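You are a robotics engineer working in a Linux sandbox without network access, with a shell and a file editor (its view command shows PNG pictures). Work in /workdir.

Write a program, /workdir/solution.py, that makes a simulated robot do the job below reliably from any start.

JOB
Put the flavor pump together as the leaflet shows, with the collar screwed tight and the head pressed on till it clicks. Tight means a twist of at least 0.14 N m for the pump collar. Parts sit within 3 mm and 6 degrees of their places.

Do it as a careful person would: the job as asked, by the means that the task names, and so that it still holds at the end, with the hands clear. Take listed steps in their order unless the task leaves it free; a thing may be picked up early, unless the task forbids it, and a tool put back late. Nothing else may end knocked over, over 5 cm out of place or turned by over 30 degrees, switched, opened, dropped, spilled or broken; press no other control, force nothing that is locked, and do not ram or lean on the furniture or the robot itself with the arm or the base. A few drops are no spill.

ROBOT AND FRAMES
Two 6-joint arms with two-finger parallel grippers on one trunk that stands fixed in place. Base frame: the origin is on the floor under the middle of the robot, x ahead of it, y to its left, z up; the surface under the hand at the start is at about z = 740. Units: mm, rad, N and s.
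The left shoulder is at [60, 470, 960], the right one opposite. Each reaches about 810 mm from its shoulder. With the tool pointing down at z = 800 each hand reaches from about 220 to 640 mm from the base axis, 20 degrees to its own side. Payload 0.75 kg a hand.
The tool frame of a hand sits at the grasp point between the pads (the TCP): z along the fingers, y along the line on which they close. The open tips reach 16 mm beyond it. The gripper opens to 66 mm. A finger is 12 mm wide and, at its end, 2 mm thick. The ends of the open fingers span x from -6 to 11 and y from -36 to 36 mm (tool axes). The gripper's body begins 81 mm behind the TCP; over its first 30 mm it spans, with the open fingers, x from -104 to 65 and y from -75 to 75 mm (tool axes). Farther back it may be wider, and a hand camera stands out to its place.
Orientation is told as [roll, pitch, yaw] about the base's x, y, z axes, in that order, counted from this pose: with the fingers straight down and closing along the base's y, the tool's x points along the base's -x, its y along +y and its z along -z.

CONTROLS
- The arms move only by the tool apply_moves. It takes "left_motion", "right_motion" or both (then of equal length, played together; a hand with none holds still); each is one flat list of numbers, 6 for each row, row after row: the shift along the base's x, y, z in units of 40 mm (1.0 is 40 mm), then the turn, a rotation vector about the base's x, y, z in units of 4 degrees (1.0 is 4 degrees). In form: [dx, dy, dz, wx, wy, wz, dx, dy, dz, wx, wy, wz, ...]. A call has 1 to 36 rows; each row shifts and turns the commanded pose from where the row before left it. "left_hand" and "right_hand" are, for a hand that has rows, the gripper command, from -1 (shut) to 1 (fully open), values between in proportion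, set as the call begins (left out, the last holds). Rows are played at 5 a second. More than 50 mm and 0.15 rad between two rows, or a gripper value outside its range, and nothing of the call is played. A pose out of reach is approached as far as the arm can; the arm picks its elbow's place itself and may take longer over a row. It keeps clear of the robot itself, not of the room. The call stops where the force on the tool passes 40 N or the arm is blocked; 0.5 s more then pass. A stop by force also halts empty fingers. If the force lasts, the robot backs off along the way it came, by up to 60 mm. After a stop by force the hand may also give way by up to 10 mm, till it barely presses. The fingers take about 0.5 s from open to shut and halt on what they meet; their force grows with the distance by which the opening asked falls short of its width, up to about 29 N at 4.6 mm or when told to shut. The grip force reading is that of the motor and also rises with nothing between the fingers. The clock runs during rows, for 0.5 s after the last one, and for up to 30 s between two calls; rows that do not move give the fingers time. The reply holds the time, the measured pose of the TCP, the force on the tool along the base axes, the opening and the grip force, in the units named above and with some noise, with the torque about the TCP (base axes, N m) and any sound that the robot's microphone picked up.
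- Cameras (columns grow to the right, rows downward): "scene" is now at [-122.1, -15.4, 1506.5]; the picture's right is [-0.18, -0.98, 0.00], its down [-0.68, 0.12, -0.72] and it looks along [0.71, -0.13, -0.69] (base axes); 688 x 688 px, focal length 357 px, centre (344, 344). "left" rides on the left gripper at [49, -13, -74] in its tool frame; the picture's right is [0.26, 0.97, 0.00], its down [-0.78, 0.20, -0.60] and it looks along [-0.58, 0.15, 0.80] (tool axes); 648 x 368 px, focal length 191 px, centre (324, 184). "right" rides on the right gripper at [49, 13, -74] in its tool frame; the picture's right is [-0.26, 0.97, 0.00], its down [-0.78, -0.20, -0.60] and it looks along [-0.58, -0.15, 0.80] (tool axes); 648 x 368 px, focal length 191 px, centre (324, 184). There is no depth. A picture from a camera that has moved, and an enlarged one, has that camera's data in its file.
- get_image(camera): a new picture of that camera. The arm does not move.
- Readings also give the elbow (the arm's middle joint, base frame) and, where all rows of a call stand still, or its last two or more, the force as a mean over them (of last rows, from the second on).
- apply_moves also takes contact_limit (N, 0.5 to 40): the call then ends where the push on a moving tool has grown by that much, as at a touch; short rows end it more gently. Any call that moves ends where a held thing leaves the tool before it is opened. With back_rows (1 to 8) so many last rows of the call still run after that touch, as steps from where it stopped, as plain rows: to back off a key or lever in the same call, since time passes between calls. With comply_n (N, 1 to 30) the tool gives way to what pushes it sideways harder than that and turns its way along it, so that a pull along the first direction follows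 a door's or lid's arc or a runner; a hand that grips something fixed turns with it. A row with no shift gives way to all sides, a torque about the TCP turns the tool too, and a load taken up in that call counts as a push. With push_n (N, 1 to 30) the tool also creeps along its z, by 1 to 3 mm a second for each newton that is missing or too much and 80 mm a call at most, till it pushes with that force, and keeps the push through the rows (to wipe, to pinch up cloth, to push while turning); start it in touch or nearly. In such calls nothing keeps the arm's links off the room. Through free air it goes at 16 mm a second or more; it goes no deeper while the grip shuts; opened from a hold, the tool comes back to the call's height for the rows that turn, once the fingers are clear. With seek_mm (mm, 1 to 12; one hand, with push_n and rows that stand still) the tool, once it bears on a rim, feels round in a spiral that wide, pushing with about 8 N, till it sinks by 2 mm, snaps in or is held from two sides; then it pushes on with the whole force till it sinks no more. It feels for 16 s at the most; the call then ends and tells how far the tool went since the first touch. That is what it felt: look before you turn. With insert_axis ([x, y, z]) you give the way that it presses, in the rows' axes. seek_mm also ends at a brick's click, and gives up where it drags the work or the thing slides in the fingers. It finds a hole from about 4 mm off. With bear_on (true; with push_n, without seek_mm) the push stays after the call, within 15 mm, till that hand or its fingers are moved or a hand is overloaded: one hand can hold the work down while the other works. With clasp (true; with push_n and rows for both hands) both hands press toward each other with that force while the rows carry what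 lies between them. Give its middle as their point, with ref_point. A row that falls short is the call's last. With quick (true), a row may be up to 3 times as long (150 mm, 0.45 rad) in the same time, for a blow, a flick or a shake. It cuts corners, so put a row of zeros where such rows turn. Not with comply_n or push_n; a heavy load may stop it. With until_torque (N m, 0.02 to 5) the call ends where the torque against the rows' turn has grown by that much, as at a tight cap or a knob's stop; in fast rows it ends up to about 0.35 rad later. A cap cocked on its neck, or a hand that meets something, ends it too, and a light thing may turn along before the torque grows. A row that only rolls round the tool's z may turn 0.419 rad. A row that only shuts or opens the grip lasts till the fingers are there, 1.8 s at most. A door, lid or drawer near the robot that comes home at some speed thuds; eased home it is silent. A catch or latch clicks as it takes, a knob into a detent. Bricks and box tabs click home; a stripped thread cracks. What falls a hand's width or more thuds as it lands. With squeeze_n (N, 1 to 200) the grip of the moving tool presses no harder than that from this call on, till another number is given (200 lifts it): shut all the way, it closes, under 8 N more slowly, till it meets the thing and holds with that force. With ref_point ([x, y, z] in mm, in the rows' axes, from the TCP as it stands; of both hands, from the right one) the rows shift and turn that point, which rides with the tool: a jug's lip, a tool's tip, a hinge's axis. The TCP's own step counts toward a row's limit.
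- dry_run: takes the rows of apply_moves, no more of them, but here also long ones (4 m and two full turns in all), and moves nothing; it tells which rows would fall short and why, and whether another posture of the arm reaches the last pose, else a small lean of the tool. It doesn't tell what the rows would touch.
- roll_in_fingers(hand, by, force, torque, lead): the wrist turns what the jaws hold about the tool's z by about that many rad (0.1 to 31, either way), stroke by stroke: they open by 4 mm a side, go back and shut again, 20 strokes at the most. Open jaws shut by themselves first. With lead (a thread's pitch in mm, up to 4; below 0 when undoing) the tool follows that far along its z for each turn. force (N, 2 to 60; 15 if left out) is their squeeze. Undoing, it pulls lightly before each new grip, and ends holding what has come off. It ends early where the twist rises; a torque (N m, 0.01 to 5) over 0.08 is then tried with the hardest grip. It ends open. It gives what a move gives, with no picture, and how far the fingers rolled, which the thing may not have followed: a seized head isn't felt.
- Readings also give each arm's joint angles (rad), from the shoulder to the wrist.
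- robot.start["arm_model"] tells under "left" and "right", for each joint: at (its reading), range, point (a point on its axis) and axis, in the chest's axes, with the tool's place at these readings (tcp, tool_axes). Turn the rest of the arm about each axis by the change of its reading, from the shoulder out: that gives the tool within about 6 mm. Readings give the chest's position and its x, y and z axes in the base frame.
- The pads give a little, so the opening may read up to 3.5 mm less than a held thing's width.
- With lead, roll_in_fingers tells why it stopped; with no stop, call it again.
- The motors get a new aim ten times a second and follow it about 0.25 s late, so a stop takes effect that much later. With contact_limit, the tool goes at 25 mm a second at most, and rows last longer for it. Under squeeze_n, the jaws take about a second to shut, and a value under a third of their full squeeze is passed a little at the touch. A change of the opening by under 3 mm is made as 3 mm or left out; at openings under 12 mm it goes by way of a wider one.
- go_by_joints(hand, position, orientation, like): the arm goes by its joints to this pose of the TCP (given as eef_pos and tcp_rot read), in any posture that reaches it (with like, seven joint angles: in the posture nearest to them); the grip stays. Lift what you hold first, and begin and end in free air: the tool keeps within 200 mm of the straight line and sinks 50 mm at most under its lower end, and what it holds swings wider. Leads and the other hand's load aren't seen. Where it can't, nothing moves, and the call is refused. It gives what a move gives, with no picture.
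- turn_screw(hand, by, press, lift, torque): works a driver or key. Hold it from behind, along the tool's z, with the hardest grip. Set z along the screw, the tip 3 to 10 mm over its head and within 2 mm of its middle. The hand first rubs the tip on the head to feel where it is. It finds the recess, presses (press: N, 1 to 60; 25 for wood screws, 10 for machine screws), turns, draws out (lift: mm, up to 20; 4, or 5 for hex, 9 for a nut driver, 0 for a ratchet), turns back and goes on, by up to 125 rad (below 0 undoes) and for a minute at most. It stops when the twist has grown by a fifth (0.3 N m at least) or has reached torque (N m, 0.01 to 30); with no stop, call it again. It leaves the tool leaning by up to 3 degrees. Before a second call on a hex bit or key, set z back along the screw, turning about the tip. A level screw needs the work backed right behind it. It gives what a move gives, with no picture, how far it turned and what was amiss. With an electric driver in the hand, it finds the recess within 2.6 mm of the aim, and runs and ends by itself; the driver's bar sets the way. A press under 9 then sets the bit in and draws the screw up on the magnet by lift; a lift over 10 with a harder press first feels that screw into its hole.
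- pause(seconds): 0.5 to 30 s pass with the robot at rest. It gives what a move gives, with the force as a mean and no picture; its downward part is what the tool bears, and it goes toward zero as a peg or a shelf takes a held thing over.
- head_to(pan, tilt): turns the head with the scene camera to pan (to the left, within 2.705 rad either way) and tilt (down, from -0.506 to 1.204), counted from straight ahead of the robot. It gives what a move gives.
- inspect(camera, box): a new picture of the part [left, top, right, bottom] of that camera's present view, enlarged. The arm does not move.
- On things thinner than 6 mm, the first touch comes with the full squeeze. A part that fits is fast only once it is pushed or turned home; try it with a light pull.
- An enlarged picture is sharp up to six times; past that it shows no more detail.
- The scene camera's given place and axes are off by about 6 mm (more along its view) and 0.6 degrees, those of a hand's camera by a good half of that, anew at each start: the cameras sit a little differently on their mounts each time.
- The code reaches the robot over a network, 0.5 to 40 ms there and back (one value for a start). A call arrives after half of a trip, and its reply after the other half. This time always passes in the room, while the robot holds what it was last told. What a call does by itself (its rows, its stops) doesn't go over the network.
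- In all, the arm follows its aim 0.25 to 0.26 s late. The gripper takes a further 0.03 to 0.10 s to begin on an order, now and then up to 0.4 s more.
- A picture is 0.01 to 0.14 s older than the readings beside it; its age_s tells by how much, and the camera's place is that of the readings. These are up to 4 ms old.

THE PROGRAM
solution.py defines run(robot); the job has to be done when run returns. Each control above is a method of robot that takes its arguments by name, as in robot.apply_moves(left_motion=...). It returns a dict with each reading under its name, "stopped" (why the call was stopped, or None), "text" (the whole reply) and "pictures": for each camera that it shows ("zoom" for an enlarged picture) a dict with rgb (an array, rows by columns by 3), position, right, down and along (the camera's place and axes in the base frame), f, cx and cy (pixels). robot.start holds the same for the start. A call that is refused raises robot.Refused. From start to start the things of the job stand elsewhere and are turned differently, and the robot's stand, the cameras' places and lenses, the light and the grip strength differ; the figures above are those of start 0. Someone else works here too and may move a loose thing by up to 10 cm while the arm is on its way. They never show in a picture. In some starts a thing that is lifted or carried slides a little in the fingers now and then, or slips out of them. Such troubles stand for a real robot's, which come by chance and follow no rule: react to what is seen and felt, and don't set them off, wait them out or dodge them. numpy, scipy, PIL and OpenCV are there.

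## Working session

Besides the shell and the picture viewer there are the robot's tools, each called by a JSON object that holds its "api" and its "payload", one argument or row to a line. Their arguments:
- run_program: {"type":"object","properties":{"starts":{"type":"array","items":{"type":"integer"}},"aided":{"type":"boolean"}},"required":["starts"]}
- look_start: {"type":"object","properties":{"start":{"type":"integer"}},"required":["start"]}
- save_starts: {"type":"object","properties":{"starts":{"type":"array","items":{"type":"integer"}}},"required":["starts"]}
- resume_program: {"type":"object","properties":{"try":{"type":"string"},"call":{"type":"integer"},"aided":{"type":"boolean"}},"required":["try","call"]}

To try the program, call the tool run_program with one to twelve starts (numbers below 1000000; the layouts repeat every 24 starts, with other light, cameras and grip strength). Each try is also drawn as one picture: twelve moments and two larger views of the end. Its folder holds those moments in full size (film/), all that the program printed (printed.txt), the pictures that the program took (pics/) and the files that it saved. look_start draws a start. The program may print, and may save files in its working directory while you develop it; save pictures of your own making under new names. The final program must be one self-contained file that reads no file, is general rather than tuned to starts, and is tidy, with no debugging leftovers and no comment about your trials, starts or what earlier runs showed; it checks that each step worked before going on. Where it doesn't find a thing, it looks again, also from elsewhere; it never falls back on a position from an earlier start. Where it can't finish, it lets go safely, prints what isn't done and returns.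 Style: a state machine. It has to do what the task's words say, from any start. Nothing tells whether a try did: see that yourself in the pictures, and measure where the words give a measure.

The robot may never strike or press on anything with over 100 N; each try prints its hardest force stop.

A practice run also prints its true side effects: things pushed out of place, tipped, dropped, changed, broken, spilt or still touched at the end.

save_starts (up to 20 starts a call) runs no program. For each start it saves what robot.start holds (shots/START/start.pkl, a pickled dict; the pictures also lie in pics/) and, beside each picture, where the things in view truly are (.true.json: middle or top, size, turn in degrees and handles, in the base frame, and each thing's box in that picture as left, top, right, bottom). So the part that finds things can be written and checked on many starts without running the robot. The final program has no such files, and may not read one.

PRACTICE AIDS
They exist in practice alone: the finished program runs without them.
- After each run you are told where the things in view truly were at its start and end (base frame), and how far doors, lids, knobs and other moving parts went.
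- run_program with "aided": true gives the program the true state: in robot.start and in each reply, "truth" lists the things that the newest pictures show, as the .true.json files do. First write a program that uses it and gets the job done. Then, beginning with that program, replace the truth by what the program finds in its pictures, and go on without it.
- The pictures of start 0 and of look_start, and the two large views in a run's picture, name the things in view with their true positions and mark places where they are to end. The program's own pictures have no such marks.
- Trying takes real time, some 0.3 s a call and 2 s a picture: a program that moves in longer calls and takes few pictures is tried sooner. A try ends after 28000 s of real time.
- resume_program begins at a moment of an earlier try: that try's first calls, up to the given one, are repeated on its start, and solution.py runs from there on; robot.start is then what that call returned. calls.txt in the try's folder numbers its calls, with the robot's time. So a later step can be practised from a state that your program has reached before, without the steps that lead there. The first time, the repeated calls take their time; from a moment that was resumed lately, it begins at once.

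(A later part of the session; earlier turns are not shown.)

```bash
cd /workdir/dev; cat cell.py
```

```text
WORK_X = (230, 720)
WORK_YS = ((-470, -150), (-160, 100), (90, 380))
STAND_VIEWS = ((0.0, 0.38, 60, 925), (0.7, 0.52, 70, 925), (-0.6, 0.56, 80, 925), (0.1, 0.7, 150, 935))


def heading_to(arm, point):
    way = point - arm.kin.shoulder
    return np.arctan2(way[1], way[0])


class Cell:
    """The robot with its cameras and what it knows of the things."""

    def __init__(self, robot):
        self.link = Link(robot)
        self.arms = [Arm(self.link, "left"), Arm(self.link, "right")]
        self.cameras = {arm: HandCamera(self.link, arm) for arm in self.arms}
        self.scene = SceneCamera(self.link)
        self.stand = Thing("stand", STAND, GREY, symmetry=2 * np.pi)
        self.block = Thing("drying block", BLOCK, BROWN, symmetry=np.pi)
        standing, fallen = ["standing"], ["fallen"]
        self.collar = Thing("collar", COLLAR, BLACK, [Grip(22, 45, 4), Grip(17, 45, 9, use=fallen)])
        self.head = Thing("head", HEAD, BLACK, [Grip(24, 34, 4), Grip(5, 27.4, 12.5, use=["tipping"])], 2 * np.pi)
        self.ring = Thing("dose ring", RING, RED, [Grip(8, 22, 12, low=True)], reversible=True)
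        self.jar = Thing("jar", JAR, CLEAR, [Grip(100, 36, 8, risk=25), Grip(55, 56, 4, use=fallen),
                                             Grip(24, 56, 4, use=fallen, risk=8)], np.pi / 2, 0.3)
        self.cup = Thing("cup", CUP, STEEL, [Grip(40, 46, 4, squeeze=10), Grip(26, 43.5, 6, squeeze=10, use=fallen)],
                         likeness=0.47)
        self.barrel = Thing("barrel", BARREL, WHITE, [Grip(106.5, 25, 11), Grip(55, 25, 9, use=fallen)], likeness=0.35)
        self.ball = Thing("ball", BALL, STEEL, [Grip(6, 12, 14.5, low=True, steepest=30)], likeness=0.3)
        self.spring = Thing("spring", SPRING, STEEL, [Grip(30, 17.6, 6, use=standing),
                                                      Grip(28, 17.6, 12, low=True, use=fallen)],
                            likeness=0.2, reversible=True)
        self.plunger = Thing("plunger", PLUNGER, WHITE, [Grip(52, 10, 5, use=standing), Grip(64, 10, 5, use=standing),
                                                         Grip(50, 10, 13.5, low=True, use=fallen)])
        self.things = [self.stand, self.block, self.collar, self.head, self.ring, self.jar, self.cup,
                       self.barrel, self.ball, self.spring, self.plunger]
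        self.wells = {self.barrel: pose([-70, 0, 6]), self.spring: pose([-20, 0, 22]),
                      self.plunger: pose([25, 0, 23]), self.ball: pose([70, 0, 30])}
        for part in self.wells:
            part.base = self.block

    def other(self, arm):
        return self.arms[1 - self.arms.index(arm)]

    def load(self, arm):
        return next((thing for thing in self.things if thing.holder is arm), None)

    def held(self):
        return next((thing for thing in self.things if thing.holder), None)

    def loose(self):
        return [thing for thing in self.things if thing.base is None and thing.holder is None]

    def riders(self, base):
        return [thing for thing in self.things if thing.base is base]

    def obstacles(self, *without):
        return [(t.shape, t.pose) for t in self.things if t.pose is not None and t.holder is None and t not in without]

    def note(self, thing, place):
        """Takes down a thing's pose; what sits on it goes along."""
        for rider in self.riders(thing):
            self.note(rider, place @ (self.wells[rider] if thing is self.block else inv(thing.pose) @ rider.pose))
        thing.pose = place

    # Moving about

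    def bulk(self, arm):
        """Points of a hand and of what it holds, in the tool's frame."""
        part = self.load(arm)
        return np.vstack([hand_points(arm.gap()), *([apply(part.pose, part.shape.skin)] if part else [])])

    def room(self, arm, tool):
        return clearance(apply(tool, self.bulk(arm)), self.obstacles()).min()

    def travel(self, arm, tool):
        goal, obstacles = arm.solve(tool), self.obstacles() + [(HAND, self.other(arm).tool())]
        path = None if goal is None else route(arm, goal, self.bulk(arm), obstacles)
        if path is None:
            raise Setback(f"the {arm.side} arm found no free way")
        if not arm.follow(path):
            raise Setback(f"the {arm.side} arm was stopped")

    def lifted(self, arm, tool, room):
        """The pose tool, raised as far as it takes to give the hand that much room."""
        return next((t for t in (shifted(tool, UP * up) for up in range(0, 150, 6)) if self.room(arm, t) >= room), tool)

    def rest(self, *arms):
        for arm in arms:
            side = np.sign(arm.kin.shoulder[1])
            tool = pose([370, 400 * side, 1030], tool_axes(-0.2 * side, 0.25))
            if np.linalg.norm(arm.tool()[:3, 3] - tool[:3, 3]) > 50:
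                self.travel(arm, tool)

    def station(self, arm, options, obstacles):
        """Takes an empty hand to the best of some (cost, tool pose) and opens it; False if none will do."""
        rated, points = [(np.inf, None)], hand_points(66)
        for cost, tool in options:
            room = clearance(apply(tool, points), self.obstacles() + obstacles).min()
            cost += 0.3 * strain(arm, arm.solve(tool)) + (max(40 - room, 0) / 8) ** 2
            rated.append((cost if room > 18 else np.inf, tool))
        cost, tool = min(rated, key=lambda option: option[0])
        if np.isfinite(cost) and not alike(arm.tool(), tool, 25, 0.15):
            self.travel(arm, tool)
        if np.isfinite(cost) and arm.gap() < 60:
            arm.grip(66)
        return np.isfinite(cost)

    def eye_at(self, arm, eye, axes):
        return pose(eye - axes @ self.cameras[arm].mount[:3, 3], axes)

    def watch(self, arm, target, busy):
        """Sets a hand up to look at the point target from the side, across the other hand's pose busy."""
        options = []
        for swing, distance in product(np.radians([0, -15, 15, -30, 30, -45, 45]), (190, 220, 250, 290)):
            heading = heading_to(arm, target) + swing
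            across = np.cos(heading - np.arctan2(busy[1, 2], busy[0, 2]))
            eye = target - distance * (about(2, heading) @ about(1, 0.52))[:, 0]
            options.append((distance / 60 + 6 * across ** 2, self.eye_at(arm, eye, tool_axes(heading, 0.6))))
        return self.station(arm, options, [(HAND, shifted(busy, UP * up)) for up in (0, 60)])

    def peer(self, arm, target):
        """Sets a hand's camera straight over the point target, to look down past the fingers."""
        camera, options = self.cameras[arm], []
        fingers = np.vstack(Fingers(66).spread(FINGER_POINTS)) - camera.mount[:3, 3]
        tilts, rolls = np.arange(0.4, 1.2, 0.15), np.arange(-3, 3.1, 0.25)
        for swing, tilt, roll, height in product((-0.4, 0, 0.4), tilts, rolls, (135, 160)):
            axes = tool_axes(heading_to(arm, target) + swing, tilt) @ about(2, roll)
            tool = self.eye_at(arm, target + UP * height, axes)
            if np.hypot(*(fingers @ axes.T)[:, :2].T).min() > 12 and camera.takes_in(tool, target):
                options.append((tilt, tool))
        return self.station(arm, options, [(HAND, self.other(arm).tool())])

    def circle(self, arm, target, swing):
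        """Sets a hand up, too high to touch a lost part, to look down at the point target from the bearing swing."""
        options = []
        for share, tilt, distance in product((1, 0.7, 0.4, 0.1), (0.3, 0.45, 0.6, 0.75), (260, 300, 340)):
            heading = heading_to(arm, target) + swing * share
            tool = self.eye_at(arm, target - distance * tool_axes(heading, tilt + 0.22)[:, 2], tool_axes(heading, tilt))
            if tool[2, 3] > TABLE + 190:
                options.append((distance / 60 - 6 * share + 4 * abs(tilt - 0.6), tool))
        return self.station(arm, options, [(HAND, self.other(arm).tool())])

    def overlook(self, arm, tool, target):
        """Takes a hand to near the pose tool, drawn back or leaning less till the point target is well in view."""
        camera, options = self.cameras[arm], []
        back = -unit((tool @ camera.mount)[:3, 2] * [1, 1, 0])
        for away, up, nod in product((0, 35, 70, 105), (25, 50, 80), (0, 0.15, 0.3, 0.45)):
            drawn = shifted(tool, back * away + UP * up) @ pose(np.zeros(3), about(1, nod))
            if camera.takes_in(drawn, target):
                options.append((abs(away - 30) / 30 + up / 30 + nod / 0.15, drawn))
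        return self.station(arm, options, [(HAND, self.other(arm).tool())])

    # Looking

    def shoot(self, arm, points, margin=1.15):
        """A picture from a hand, with what the other hand hides masked out."""
        for a in self.arms:
            a.park()
        picture = self.cameras[arm].shoot(points, margin)
        picture.arm, picture.tools = arm, {a: a.tool() for a in self.arms}
        other = self.other(arm)
        frame = inv(picture.pose) @ picture.tools[other]
        if frame[2, 3] > 70:
            Fingers(other.gap()).block(picture, frame, 2.5)
        return picture

    def scene_views(self):
        self.rest(*self.arms)
        regions = [box(WORK_X, np.add(ys, (-70, 70)), (TABLE, TABLE + 60)) for ys in WORK_YS]
        return [Overview(self.scene.shoot(region, 1.0), WORK_X, ys) for region, ys in zip(regions, WORK_YS)]

    def hand_views(self):
        """The table once more, from the hands that are free."""
        views = []
        for arm in self.arms:
            side = np.sign(arm.kin.shoulder[1])
            for x, y in ((230, 90), (330, 300), (400, 80)) if self.load(arm) is None else ():
                self.travel(arm, pose([x, y * side, 1060], tool_axes(-0.3 * side, 0.1)))
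                views.append(Overview(self.shoot(arm, None), (x + 20, x + 320), (y * side - 180, y * side + 180), 120))
            self.rest(arm)
        return views

    def search(self, thing, views):
        """Looks all over the table for a thing that stands."""
        attitudes = thing.attitudes(np.eye(4), np.radians(5))
        rating, place = pick_out(views, thing, attitudes, self.obstacles(thing, *self.riders(thing)))
        RATINGS.append((thing.name, "search", rating))
        if rating > 1 and thing is self.block:
            place = max((place, place @ spun(np.pi)), key=lambda p: sum(
                confirm(views, part, p @ self.wells[part])[0] for part in self.riders(thing) if part.tint is WHITE))
        if rating > 1:
            SAY("  found", thing.name, rating, place[:3, 3], np.degrees(yaw_of(place))) if thing.pose is not None or thing.home is not None else None
            self.note(thing, place)
        return rating > 1

    def make_out(self, part, pictures, ray):
        """Finds a part near a ray, in any attitude, in some pictures from one hand; False if it isn't there.

        A part that has a pose already must show more plainly than one that is yet to be spotted.
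        """
        radius, obstacles, found = part.shape.radius, self.obstacles(part), [(0.0, None)]
        known = [place for place in (part.home, part.pose) if place is not None]
        least = min(part.likeness + (0.035 if part.pose is None else 0.085), 0.5)
        stretch = np.linspace(ray.at(20), ray.at(30 + radius), 4) * [1, 1, 0] + UP * (TABLE + 20)
        supports = [(thing.shape, thing.pose) for thing in (self.stand, self.block) if thing.pose is not None]
        levels = np.linspace(0, 33, int(130 / radius) + 1) if clearance(stretch, supports, 0).min() < 35 else [0]
        leaning = 1e-6 if part is self.ball else 0.12
        doubt = [4, 4, 4, leaning, leaning, 0.12 if part.symmetry else 1e-6]
        part.pivot = pose(part.shape.middle)
        for k, start in enumerate(known + sift(pictures, part, ray, levels)):
            part.pose = start
            for _ in range(2):
                part.pose, shares = self.refine(pictures, {part: doubt}, pictures[0].arm)[part]
            counts = np.array([len(p.outline(part.shape, inv(p.pose) @ part.pose)[0]) for p in pictures])
            fits = np.nansum(shares * counts) > least * counts.sum() and part.middle()[0] < WORK_X[1]
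            if fits and (k < len(known) or not buried(part.skin(), obstacles)):
                found.append((np.nansum((shares - 0.2) * counts), part.pose))
        part.pose = max(found, key=itemgetter(0))[1]
        DEV(self, part, pictures, ray, found)
        return part.pose is not None

    def look_round(self, part, ray, region):
        """Looks from several sides at the points region, for a part near a ray; False if it isn't there."""
        arm = min((a for a in self.arms if not self.load(a)), key=lambda a: np.linalg.norm(a.kin.shoulder - ray.point))
        self.rest(self.other(arm))
        pictures = [self.shoot(arm, region, 1.0) for swing in (-0.9, 0, 0.9) if self.circle(arm, region.mean(0), swing)]
        return len(pictures) > 1 and self.make_out(part, pictures, ray)

    def seek(self, part, views, earlier):
        """Looks wherever a lost part may have come to rest, and once more, closely, where it seems to be."""
        known = [t for t in self.things if t.pose is not None and (t.grips or not earlier)]
        square = box((-1, 1), (-1, 1), (0,)) * (25 + part.shape.radius)
        for ray in suspects(views, earlier, part, known) + [Ray(apply(part.home, part.shape.middle))]:
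            if self.look_round(part, ray, np.vstack([ray.at(20) + square, ray.at(30 + part.shape.radius) + square])):
                near = np.vstack([part.skin() + corner for corner in box((-14, 14), (-14, 14), (0,))])
                if self.look_round(part, Ray(part.middle()), near):
                    return True
            part.pose = None
        return False

    def find(self, thing, views, earlier=()):
        return thing.home is not None and self.seek(thing, views, earlier) or self.search(thing, views)

    def survey(self, things, needed):
        """Checks that the things are where they were, and else looks for them; for those needed, also from the hands.

        Returns the needed things that are missing.
        """
        views = self.scene_views()
        missing = [thing for thing in things if thing.pose is None or confirm(views, thing, thing.pose)[0] < 1]
        RATINGS.extend((thing.name, "confirm", confirm(views, thing, thing.pose)[0]) for thing in things if thing.pose is not None)
        for thing in missing:
            thing.lose()
        missing = [thing for thing in missing if not self.find(thing, views, thing.seen) and thing in needed]
        for thing in self.things:
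            if thing.pose is not None and thing.holder is None:
                thing.seen = [view.picture.tone for view in views]
        views = self.hand_views() if missing else []
        return [thing for thing in missing if not self.find(thing, views)]

    def frames(self, picture, view, things, poses):
        for thing, place in zip(things, poses):
            if thing.holder is None:
                yield view @ place
            elif thing.holder is picture.arm:
                yield inv(self.cameras[picture.arm].mount) @ place
            else:
                yield view @ picture.tools[thing.holder] @ place

    def refine(self, pictures, spreads, lead, guesses=()):
        """Fits things to pictures, in the frame of the arm lead. spreads: each thing's doubt round its pivot.

        guesses: further places to start the first thing from. Returns for each thing its fitted pose and how well
        its outline fits each picture.
        """
        things = list(spreads)
        rest = [t for t in self.things if t.pose is not None and t not in things and not t.shape.clear]
        moved = [np.linalg.norm((p.tools[lead] - pictures[-1].tools[lead])[:3, 3]) if p.arm is lead else 200
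                 for p in pictures]
        doubts = [np.repeat([0.25 + distance / 160, 0.0015 + distance / 6e4], 3) for distance in moved]
        spread = np.concatenate(list(spreads.values()) + doubts)
        fixed = [list(zip([t.shape for t in rest], self.frames(p, inv(p.pose), rest, [t.pose for t in rest])))
                 for p in pictures]

        def poses(x):
            return [t.pose @ t.pivot @ nudge(x[6 * k:6 * k + 6]) @ inv(t.pivot) for k, t in enumerate(things)]

        def sightings(x):
            found, places = [], poses(x)
            for k, picture in enumerate(pictures, len(things)):
                frames = list(self.frames(picture, inv(picture.pose @ nudge(x[6 * k:6 * k + 6])), things, places))
                for thing, frame in zip(things, frames):
                    screens = [(t.shape, f) for t, f in zip(things, frames) if t is not thing and not t.shape.clear]
                    found.append((picture, thing.shape, frame, screens + fixed[k - len(things)]))
            return found

        def merit(result):
            return np.nan_to_num(result[2]).sum() - 0.002 * np.sum((result[0] / spread) ** 2)

        starts = [np.pad(guess, (0, len(spread) - 6)) for guess in [np.zeros(6), *guesses]]
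        starts = starts[:1] + [catch(sightings, spread, start) for start in starts]
        x, _, shares = max((fit(sightings, spread, start, (5, 3, 2, 1.3, 1.0)) for start in starts), key=merit)
        SHOW(things, sightings(x), shares, x)
        return dict(zip(things, zip(poses(x), shares.reshape(len(pictures), len(things)).T)))

    def study(self, thing, arm, doubt, earlier=()):
        """Takes the pose of a thing at rest from a new picture and earlier ones of the same hand."""
        picture = self.shoot(arm, thing.skin(), 1.2 + 2.5 * doubt / thing.shape.radius)
        thing.pivot = pose(thing.shape.middle, thing.pose[:3, :3].T)
        spread = [doubt, doubt, 2, 0.01, 0.01, 0.06 if thing.period(thing.pose) else 1e-6]
        place, shares = self.refine([*earlier, picture], {thing: spread}, arm)[thing]
        if not shares[-1] > thing.likeness:
            thing.lose()
            raise Setback(f"the {thing.name} isn't where it was")
        axes = about(2, yaw_of(place @ inv(thing.pose))) @ thing.pose[:3, :3]
        self.note(thing, pose(apply(place, thing.shape.middle) - axes @ thing.shape.middle, axes))
        return picture

    def in_barrel(self, part):
        """Looks down the barrel for the ball or the spring, whose steel stands out from its white."""
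        barrel, mouth = self.barrel, UP * 110
        for arm in sorted(self.arms, key=lambda a: np.linalg.norm(a.kin.shoulder - barrel.pose[:3, 3])):
            self.rest(self.other(arm))
            if self.peer(arm, apply(barrel.pose, mouth)):
                break
        picture = self.shoot(arm, apply(barrel.pose, mouth + box((-22, 22), (-22, 22), (0,))))
        barrel.pivot = pose(mouth)
        place, shares = self.refine([picture], {barrel: [3, 3, 1.5, 0.01, 0.01, 1e-6]}, arm)[barrel]

        def brightness(rings):
            points = np.vstack([BALL.solids[0].rim(radius, z, 0.3 * radius)[0] for radius, z in rings])
            return picture.sample(picture.pixels(apply(inv(picture.pose) @ place, points))[None])[0, :, 0]

        rings = [(1, 44), (2.5, 44), (4, 44)] if part is self.ball else [(8, 60), (8, 70), (8, 80), (8, 88)]
        steel = np.mean(np.abs(brightness(rings) - np.median(brightness([(15, 97)]))) > 0.23)
        SAY("  steel", steel)
        return shares[0] > barrel.likeness and steel > 0.3

    def calibrate(self):
        """Finds how the cameras sit and how the joints' readings are off, from views of the stand."""
        views, first, stand = [], self.stand.pose, self.stand.pose
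        for arm in self.arms:
            camera, pictures = self.cameras[arm], []
            for swing, tilt, back, height in STAND_VIEWS:
                axes = tool_axes(heading_to(arm, first[:3, 3]) + swing, tilt)
                tools = [pose([*first[:2, 3] - distance * unit(axes[:2, 2]), height], axes)
                         for distance in range(back, back + 150, 10)]
                self.travel(arm, next((t for t in tools if strain(arm, arm.solve(t)) < 12), tools[-1]))
                pictures.append(camera.shoot(mask=False))
            self.rest(arm)
            camera.find_mount(pictures)
            for picture in pictures:
                tool, covariance, share = resect(picture, arm.tool(picture.joints), camera.mount, stand)
                RATINGS.append(("stand", "resect", share))
                if share > self.stand.likeness:
                    views.append((arm, picture.joints, inv(stand) @ tool, covariance))
                    stand, misses = find_offsets(self.arms, views, stand)
        scene = self.scene_views()
        rating, seen = confirm(scene, self.stand, first)
        SAY("  calibrated", len(views), misses if views else None, stand[:2, 3] - first[:2, 3], rating)
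        if len(views) < 7 or misses.max() > 3.5 or rating < 1:
            raise Setback("the views of the stand don't agree")
        self.scene.pose = stand @ inv(seen) @ self.scene.pose
        x = fit(lambda x: [(view.picture, STAND, inv(self.scene.pose @ nudge(x)) @ stand) for view in scene],
                [6, 6, 12, 0.008, 0.008, 0.008])[0]
        self.scene.pose, self.stand.pose = self.scene.pose @ nudge(x), stand

    # Handling

    def approach(self, part, arm, local):
        """Brings the open hand over a part, looking on the way. local: the tool's pose in the part's frame."""
        self.rest(self.other(arm))
        tool = part.pose @ local
        over = part.skin()[:, 2].max() + 20 - tool[2, 3]
        foot = np.append(part.middle()[:2], part.skin()[:, 2].min())
        if not self.overlook(arm, shifted(tool, UP * over), foot):
            raise Setback(f"the {arm.side} hand can't look at the {part.name}")
        if part.base is self.block:
            self.study(self.block, arm, 6)
        picture = self.study(part, arm, 1.5 if part.base is self.block else 6)
        above = shifted(part.pose @ local, UP * over - unit(tool[:3, 2] * [1, 1, 0]) * 10)
        self.travel(arm, self.lifted(arm, above, 6))
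        self.study(part, arm, 2, [picture])
        return over

    def take(self, plan):
        """Closes the fingers on a part, without lifting it."""
        part, arm, grip, point = plan.part, plan.arm, plan.grip, plan.grip.point
        over = self.approach(part, arm, plan.take)
        tool = part.pose @ plan.take
        arm.grip(grip.opening)
        arm.settle(shifted(tool, UP * over), point, 1.5, 4)
        arm.slide(shifted(tool, UP * 8), contact_limit=12)
        arm.settle(shifted(tool, UP * 8), point, 0.7, 3)
        arm.sink(shifted(tool, UP * (-6 if grip.low else 1)), point, steer=20, force=3.5)
        if arm.miss(tool, point)[2] < -6:
            raise Setback(f"the fingers didn't get down round the {part.name}")
        gap = arm.grip(0, squeeze_n=grip.squeeze)
        SAY("  gripped", arm.miss(tool, point)[:3], gap)
        if gap > grip.width + 2.5:
            arm.grip(grip.opening)
            arm.settle(shifted(arm.tool(), part.pose[:3, 2] * 2.5), point, 0.7, 1.0)
            gap = arm.grip(0, squeeze_n=grip.squeeze)
            SAY("  regripped", arm.miss(tool, point)[:3], gap)
        if not -4.5 < gap - grip.width < 2.5:
            raise Setback(f"the fingers missed the {part.name}")
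        held = inv(arm.tool()) @ tool @ inv(plan.leave)
        held[1, 3] -= apply(held, UP * grip.height)[1]
        part.holder, part.grip, part.base, part.home, part.pose = arm, grip, None, part.pose, held

    def holds(self, part):
        return part.holder.gap() > part.grip.width - 7

    def in_hand(self, part, wide):
        """The doubt about a held part's pose, and poses to try: it may slide and turn between the pads."""
        if not self.holds(part):
            raise Setback(f"the {part.name} has slipped out of the fingers")
        part.pivot = pose(UP * part.grip.height, about(2, np.arctan2(-part.pose[1, 0], part.pose[1, 1])))
        if not wide or part is self.ball:
            return [1.5, 0.4, 1.5, 0.01, 0.04, 0.025], []
        outward = np.sign((part.pose @ part.pivot)[2, 0]) * part.grip.width
        guesses = [(share * outward, 0, z, 0, 0, 0) for share in (0, 0.2, 0.4) for z in (0, -7, -14) if share or z]
        guesses += [(0, 0, z, 0, b, 0) for z in (0, -9) for b in (-0.15, 0.15)]
        return [4, 0.5, 6, 0.012, 0.12, 0.05], guesses + [(0, 0, 0, 0, 0, c) for c in (-0.07, 0.07) if part.symmetry]

    def let_go(self, arm, opening):
        part = self.load(arm)
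        if part:
            part.pose, part.holder = part.place(), None
        arm.grip(opening)
        arm.slide(shifted(arm.tool(), UP * 25 - arm.tool()[:3, 2] * 20))

    def lower(self, arm):
        """Lowers what a hand holds till it touches, and lets go."""
        part = self.load(arm)
        arm.sink(shifted(arm.tool(), UP * (TABLE - 5 - part.skin()[:, 2].min())), force=3.5)
        self.let_go(arm, part.grip.opening)

    def suit(self, part, goal):
        """Picks, among a held part's like turns, the one that its arm leaves best at goal; returns the cost."""
        arm = part.holder
        turns = np.arange(0, 2 * np.pi - 1e-6, part.symmetry or np.radians(10))
        costs = [hold_cost(arm, part.grip, goal @ inv(part.pose @ spun(a)), self.obstacles()) for a in turns]
        part.pose = part.pose @ spun(turns[np.argmin(costs)])
        return min(costs)
```

```bash
cd /workdir/dev; cat world.py
```

```text
def lattice(corners, step):
    """Points through the hull of some corners, about step apart."""
    corners = np.array(corners, float)
    t = np.linspace(0, 1, 40)[:, None, None, None]
    points = (corners[:, None] * t + corners[None] * (1 - t)).reshape(-1, 3)
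    return np.vstack([corners, points[np.unique(np.round(points / step), axis=0, return_index=True)[1]]])


def box(xs, ys, zs):
    return np.array(list(product(xs, ys, zs)), float)


HAND_BOXES = [box((30, 68), (-32, 32), (-62, -105)), box((-35, 35), (-75, 75), (-81, -111)),
              box((-104, 38), (-40, 40), (-105, -200))]
HAND_POINTS = np.vstack([lattice(b, 22) for b in HAND_BOXES])
FINGER_POINTS = np.vstack([lattice(Fingers.HULLS[0], 7), lattice(Fingers.HULLS[1], 14)])
HAND = Shape([Loft([(10, -81), (10, 17)], core=(18, 52)), Loft([(20, -230), (20, -62)], core=(66, 55), at=(-18, 0, 0))])
SPARE_TURN = np.array([0.12, 0.04, 0.12, 0.12, 0.12, 0.12])
DETOURS = ((0, 0), (40, 0), (0, 40), (40, 40), (90, 30), (30, 90), (90, 90), (160, 60), (60, 160), (170, 170),
           (260, 260))


def hand_points(gap):
    return np.vstack([*Fingers(gap).spread(FINGER_POINTS), HAND_POINTS])


def at_rest(shape, axes):
    """The pose in which a shape that is turned like axes touches the ground, with its middle over the origin."""
    return pose([*-(axes @ shape.middle)[:2], -(shape.skin @ axes[2]).min()], axes)


def stands(place):
    return bool(place[2, 2] > 0.97)


class Thing:
    """A thing of the job. Its pose is in the room or, while it is held, in its holder's tool frame; None if unknown.

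    symmetry: the turn after which it is the same again, 0 if it is round. likeness: the least share of its
    outline that shows in a picture. base: the thing that it sits on, None for the table. home: where it last
    rested before it was lost. seen: the tones of the scene's views while it was there.
    """

    def __init__(self, name, shape, tint, grips=(), symmetry=0.0, likeness=0.5, reversible=False):
        self.name, self.shape, self.tint, self.grips = name, shape, tint, grips
        self.symmetry, self.likeness, self.reversible = symmetry, likeness, reversible
        self.pose = self.base = self.holder = self.grip = self.home = None
        self.pivot, self.seen = np.eye(4), []

    def place(self):
        return self.pose if self.holder is None else self.holder.tool() @ self.pose

    def skin(self):
        return apply(self.place(), self.shape.skin)

    def middle(self):
        return apply(self.place(), self.shape.middle)

    def lose(self):
        """Forgets where a part is. The stand and the block keep their poses, which their riders go by."""
        if self.grips and self.pose is not None:
            self.home = self.home if self.holder else self.pose
            self.pose = self.base = self.holder = None

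    def period(self, place):
        """The turn about the plumb line after which it is the same again, at a pose."""
        return self.symmetry if abs(place[2, 2]) > 0.99 else 2 * np.pi

    def attitudes(self, rest, step):
        """The pose rest in all its turns about the plumb line."""
        return [spun(yaw) @ rest for yaw in np.arange(0, max(self.period(rest) - 1e-6, 1e-6), step)]

    def tumbles(self):
        """Poses on the ground in all attitudes, about 15 degrees apart. A reversible thing has its top up or near."""
        step = np.pi / 12
        turns = [about(2, heading) @ about(1, lean) @ about(2, roll)
                 for lean in np.arange(1 if self.shape is BALL else 13) * step
                 for heading in np.linspace(0, 2 * np.pi, max(round(24 * np.sin(lean)), 1), endpoint=False)
                 for roll in np.arange(0, max(self.symmetry - 1e-6, 1e-6), step)]
        return [at_rest(self.shape, axes) for axes in turns if not self.reversible or axes[:, 2] @ [-0.2, 0, 1] > -0.01]


class Grip:
    """The fingers close on width at height on a part's axis, which crosses the pads at depth along them.

    A low grip is taken with the fingertips on the surface that the part rests on. steepest: the hand's greatest
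    lean there, in degrees. use: whether the grip serves a part that stands, one that has fallen over, or both.
    risk: what it costs to lift a part with it that doesn't stand. grace: how much nearer to things the fingertips
    may come than the rest of the hand.
    """

    def __init__(self, height, width, depth, low=False, squeeze=200, steepest=70, use=("standing", "fallen"), risk=0):
        self.height, self.width, self.point = height, width, np.array([2.0, 0, depth])
        self.low, self.squeeze, self.steepest, self.use, self.risk = low, squeeze, steepest, use, risk
        self.opening, self.grace = min(width + 14, 66), 12 if low else 7 if "standing" in use else 2

    def tool(self, spin, tilt):
        return pose(UP * self.height, tool_axes(spin, tilt)) @ pose(-self.point)


def clearance(points, obstacles, floor=TABLE):
    """Each point's distance from the table, the leaflet behind the work, the robot's trunk and the obstacles."""
    x, _, z = points.T
    room = np.minimum.reduce([z - floor, 720 + 0.25 * (z - TABLE) - x, np.maximum(x - 172, z - 842), x - 70])
    for shape, place in obstacles:
        near = np.linalg.norm(points - apply(place, shape.middle), axis=1) < shape.radius + 40
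        if near.any():
            room[near] = np.minimum(room[near], shape.distance(apply(inv(place), points[near])))
    return np.minimum(room, 40)


def buried(points, obstacles):
    """Whether some of the points lie well inside the table or the obstacles."""
    return (points[:, 2].min() < TABLE - 6
            or any(shape.holds(apply(inv(place), points), 5).any() for shape, place in obstacles))


def strain(arm, q):
    """How badly a posture suits fine work; infinite where the arm can't take it."""
    kin = arm.kin
    lowest, highest = kin.limits[:, 0] + SPARE_TURN, kin.limits[:, 1] - SPARE_TURN
    if q is None or q[2] < 0.62 or q[4] < 0.25 or (q < lowest).any() or (q > highest).any():
        return np.inf
    stretch = (1 / np.sin(min(q[2] - kin.crook, np.pi / 2)) - 1) / 0.25
    bend = max(0.55 - q[4], 0) / 0.15
    return stretch ** 2 + bend ** 2 + (q[3] / 1.3) ** 4 + (q[5] / 2.0) ** 4


def route(arm, goal, points, obstacles, margin=18.0):
    """Joint postures to goal that keep the hand's points clear: straight if it can be, else over the top."""
    start = arm.joints()

    def room(q):
        return clearance(apply(arm.tool(q), points), obstacles).min()

    def raised(q, height):
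        up = arm.solve(shifted(arm.tool(q), UP * min(height, 60)))
        up, left = (q, height) if up is None or up[2] < 0.6 or up[4] < 0.22 else (up, max(height - 60, 0))
        return [up, up - [0, left / 600, 0, 0, 0, 0]]

    def spaced(corners):
        for a, b in zip(corners, corners[1:]):
            count = int(np.abs(b - a).max() / 0.04) + 1
            yield from (a + (b - a) * (k + 1) / count for k in range(count))

    ends = [(arm.tool(q)[:3, 3], room(q)) for q in (start, goal)]
    best, most = None, -np.inf
    for first, last in DETOURS:
        path = list(spaced([start, *raised(start, first), *raised(goal, last)[::-1], goal]))
        spare = np.inf
        for q in path:
            place = arm.tool(q)[:3, 3]
            need = min(margin, *(have - 2 + 0.25 * np.hypot(*(place - end)[:2]) for end, have in ends))
            spare = min(spare, room(q) - need)
            if spare < min(most, 0):
                break
        if spare >= 0:
            return path
        if spare > most:
            best, most = path, spare
    return best if most > -margin / 2 else None


SPINS = np.radians(np.arange(-180, 180, 10))
TILTS = np.radians(np.arange(-175, 181, 5))
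HOLD_AXES = np.array([[tool_axes(spin, tilt) for spin in SPINS] for tilt in TILTS])
FORWARD = (TILTS > np.radians(7)) & (TILTS < np.radians(72))
TIPS_UPRIGHT, TIPS_ON_SIDE = np.radians([-25, 25]), np.radians([-102, 102])
RELAY = 5
SIGHT_LINE = np.linspace(RIGHT_MOUNT[:3, 3] * [1, 0, 1], [12, 0, -12], 9)


def lean_of(tool):
    return np.degrees(np.arccos(np.clip(-tool[2, 2], -1, 1)))


def hold_cost(arm, grip, tool, obstacles, rise=50):
    """How badly it suits an arm to come down to the pose tool with its fingers a little open."""
    cost = strain(arm, arm.solve(tool)) if lean_of(tool) < 80 else np.inf
    if cost < 30:
        cost = max(cost, strain(arm, arm.solve(shifted(tool, UP * rise))))
    if cost < 30:
        points = hand_points(grip.opening)
        grace = grip.grace * np.clip((points[:, 2] + 30) / 40, 0, 1)
        room = min((clearance(apply(shifted(tool, UP * up), points), obstacles) + grace).min() for up in (0, 20, 40))
        if room > 5:
            line = apply(tool, SIGHT_LINE)
            sight = clearance(np.vstack([line, line + UP * 20]), obstacles, floor=0).min()
            return cost + (max(16 - room, 0) / 4) ** 2 + (np.clip(12 - sight, 0, 12) / 4) ** 2
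    return np.inf


def hold_costs(arm, part, place, grip, obstacles, tilts, steepest, rise):
    """The cost of holding a part at place, by tilt and spin of the hand in the part's frame."""
    costs, ups = np.full((len(TILTS), len(SPINS)), np.inf), place[2, :3] @ HOLD_AXES
    leans = np.degrees(np.arccos(np.clip(-ups[..., 2], -1, 1)))
    for i, j in np.argwhere(tilts[:, None] & (leans < steepest + 1) & (np.abs(ups[..., 1]) < 0.15)):
        local = grip.tool(SPINS[j], TILTS[i])
        cost = hold_cost(arm, grip, place @ local, obstacles, rise)
        if np.isfinite(cost) and part.shape.distance(apply(local, hand_points(grip.opening))).min() > 1.5:
            costs[i, j] = cost + 1.6 * (leans[i, j] / steepest) ** 2
    return costs


def spots_for(part, attitudes, obstacles):
    """Free poses on the table, near both arms, for a part in any of the attitudes and its turns about the plumb."""
    spots = []
    for rest in (at_rest(part.shape, axes) for axes in attitudes):
        step, xs, pitch = (np.pi / 2, (340, 400, 460), 60) if stands(rest) else (np.pi / 6, (330, 400), 120)
        ys = range(-120 - pitch, 121 + pitch, pitch)
        spots += [shifted(turned, [x, y, TABLE]) for turned, x, y in product(part.attitudes(rest, step), xs, ys)]
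    return [spot for spot in spots if clearance(apply(spot, part.shape.skin), obstacles, floor=0).min() > 20]


def free_spots(part, obstacles, fallen):
    """Poses in which a part can be stood or, if fallen is set, also laid."""
    axes = part.place()[:3, :3]
    laid = about(1, np.pi / 2) @ about(2, np.arctan2(axes[2, 1], -axes[2, 0]))
    return spots_for(part, [np.eye(3)] * (part.shape is not BARREL) + [laid] * fallen, obstacles)


class Plan:
    """One way to carry a part to goal: the tool's pose in the part's frame as it takes it and as it leaves it."""

    def __init__(self, cost, part, arm, grip, take, leave, goal):
        self.cost, self.part, self.arm, self.grip = cost, part, arm, grip
        self.take, self.leave, self.goal = take, leave, goal


class Planner:
    """Finds a way to carry a part to a goal, by way of spots on the table where one grip won't do.

    A hold is an arm, a grip, a tilt and a spin. Holds that are the same to the part are of one kind.
    failed: the arm and the tool's pose of each take that didn't come off.
    """

    def __init__(self, arms, part, obstacles, failed):
        self.arms, self.part, self.obstacles, self.failed = arms, part, obstacles, failed
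        self.fallen = not stands(part.pose)
        self.use = "fallen" if self.fallen else "standing"
        arm, grip, tilt, spin = np.indices((len(arms), len(part.grips), len(TILTS), len(SPINS)))
        keys = arm, grip, tilt * (part.shape is not BALL), spin % max(round(part.symmetry / (SPINS[1] - SPINS[0])), 1)
        self.kinds = np.ravel_multi_index(keys, [key.max() + 1 for key in keys])

    def holds(self, place, rise=50, last=False):
        """The cost of each hold at place. The last place, and all places of a part that stands, take a forward tilt."""
        tilts = FORWARD | (self.fallen and not last)
        costs = np.full(self.kinds.shape, np.inf)
        for (a, arm), (g, grip) in product(enumerate(self.arms), enumerate(self.part.grips)):
            if self.use in grip.use or stands(place) and self.fallen:
                steepest = 70 if last else grip.steepest
                costs[a, g] = hold_costs(arm, self.part, place, grip, self.obstacles, tilts, steepest, rise)
                costs[a, g] += g / 2 + grip.risk * (not stands(place))
        return costs

    def takes(self):
        """The cost of each hold where the part is, raised for those like the failed ones."""
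        costs = self.holds(self.part.pose)
        for (a, g, i, j), (arm, tool) in product(np.argwhere(np.isfinite(costs)), self.failed):
            hold = self.part.pose @ self.part.grips[g].tool(SPINS[j], TILTS[i])
            if arm is self.arms[a] and alike(tool, hold, 25, 0.22):
                costs[a, g, i, j] += 6
        return costs

    def by_kind(self, costs):
        least = np.full(self.kinds.max() + 1, np.inf)
        np.minimum.at(least, self.kinds, costs)
        return least

    def leg(self, takes, leaves, goal):
        total = self.by_kind(takes) + self.by_kind(leaves)
        take, leave = (np.unravel_index(np.where(self.kinds == total.argmin(), costs, np.inf).argmin(), costs.shape)
                       for costs in (takes, leaves))
        grip = self.part.grips[take[1]]
        tools = [grip.tool(SPINS[spin], TILTS[tilt]) for _, _, tilt, spin in (take, leave)]
        return Plan(total.min(), self.part, self.arms[take[0]], grip, *tools, goal)

    def best_of(self, spots):
        """The way to the spot that suits best; None if there is none."""
        takes = self.takes()
        plans = [self.leg(takes, self.holds(spot), spot) for spot in spots if np.isfinite(takes).any()]
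        return min((plan for plan in plans if np.isfinite(plan.cost)), key=lambda plan: plan.cost, default=None)

    def away_from(self, point):
        spots = free_spots(self.part, self.obstacles, self.fallen)
        return self.best_of([spot for spot in spots if np.linalg.norm((spot[:3, 3] - point)[:2]) > 130])

    def righting(self):
        """The way to let a fallen part go so tilted that it tips upright or, from upside down, onto its side.

        Where the hands can't do that, the way to a spot where they have more room for it.
        """
        part, self.use = self.part, "tipping"
        tipped = [about(1, lean) for lean in (TIPS_UPRIGHT if part.pose[2, 2] > -0.6 else TIPS_ON_SIDE)]
        return (self.best_of(spots_for(part, tipped, self.obstacles))
                or self.best_of(spots_for(part, [part.pose[:3, :3]], self.obstacles)))

    def first_leg(self, goal, rise):
        """The way to goal or, where that is awkward, to a spot from which it goes on better; None if there is none."""
        takes, leaves = self.takes(), self.holds(goal, rise, last=True)
        best = self.leg(takes, leaves, goal)
        spots = free_spots(self.part, self.obstacles, self.fallen) if best.cost > 14 else []
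        if spots:
            holds = [self.holds(spot) for spot in spots]
            kinds = np.array([self.by_kind(costs) for costs in holds])
            legs = np.array([(kinds + row).min(1) for row in kinds])
            onward = (kinds + self.by_kind(leaves)).min(1)
            for _ in range(2):
                onward = np.minimum(onward, np.maximum(legs, onward).min(1) + RELAY)
            totals = np.maximum((kinds + self.by_kind(takes)).min(1), onward) + RELAY + 0.01 * onward
            if totals.min() < best.cost:
                best = self.leg(takes, holds[totals.argmin()], spots[totals.argmin()])
        return best if np.isfinite(best.cost) else None


def plan_swing(arms, part, grip, obstacles):
    """The arm, the tilt and the range of spins with which a part is best turned where it sits."""
    options = []
    for arm in arms:
        costs = hold_costs(arm, part, part.pose, grip, obstacles, FORWARD, 70, 10)
        for t, first, count in product(np.flatnonzero(FORWARD), range(len(SPINS)), (3, 4, 5, 6)):
            worst = costs[t].take(range(first, first + count + 1), mode="wrap").max()
            options.append((worst + TILTS[t] + 20 / count, arm, TILTS[t], SPINS[first] + np.radians([10 * count, 0])))
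    cost, *swing = min(options, key=lambda option: option[0])
    SAY("  swing", swing[0].side, cost, np.degrees(swing[1]), np.degrees(swing[2]))
    if not np.isfinite(cost):
        raise Setback(f"no hand can turn the {part.name}")
    return swing
```

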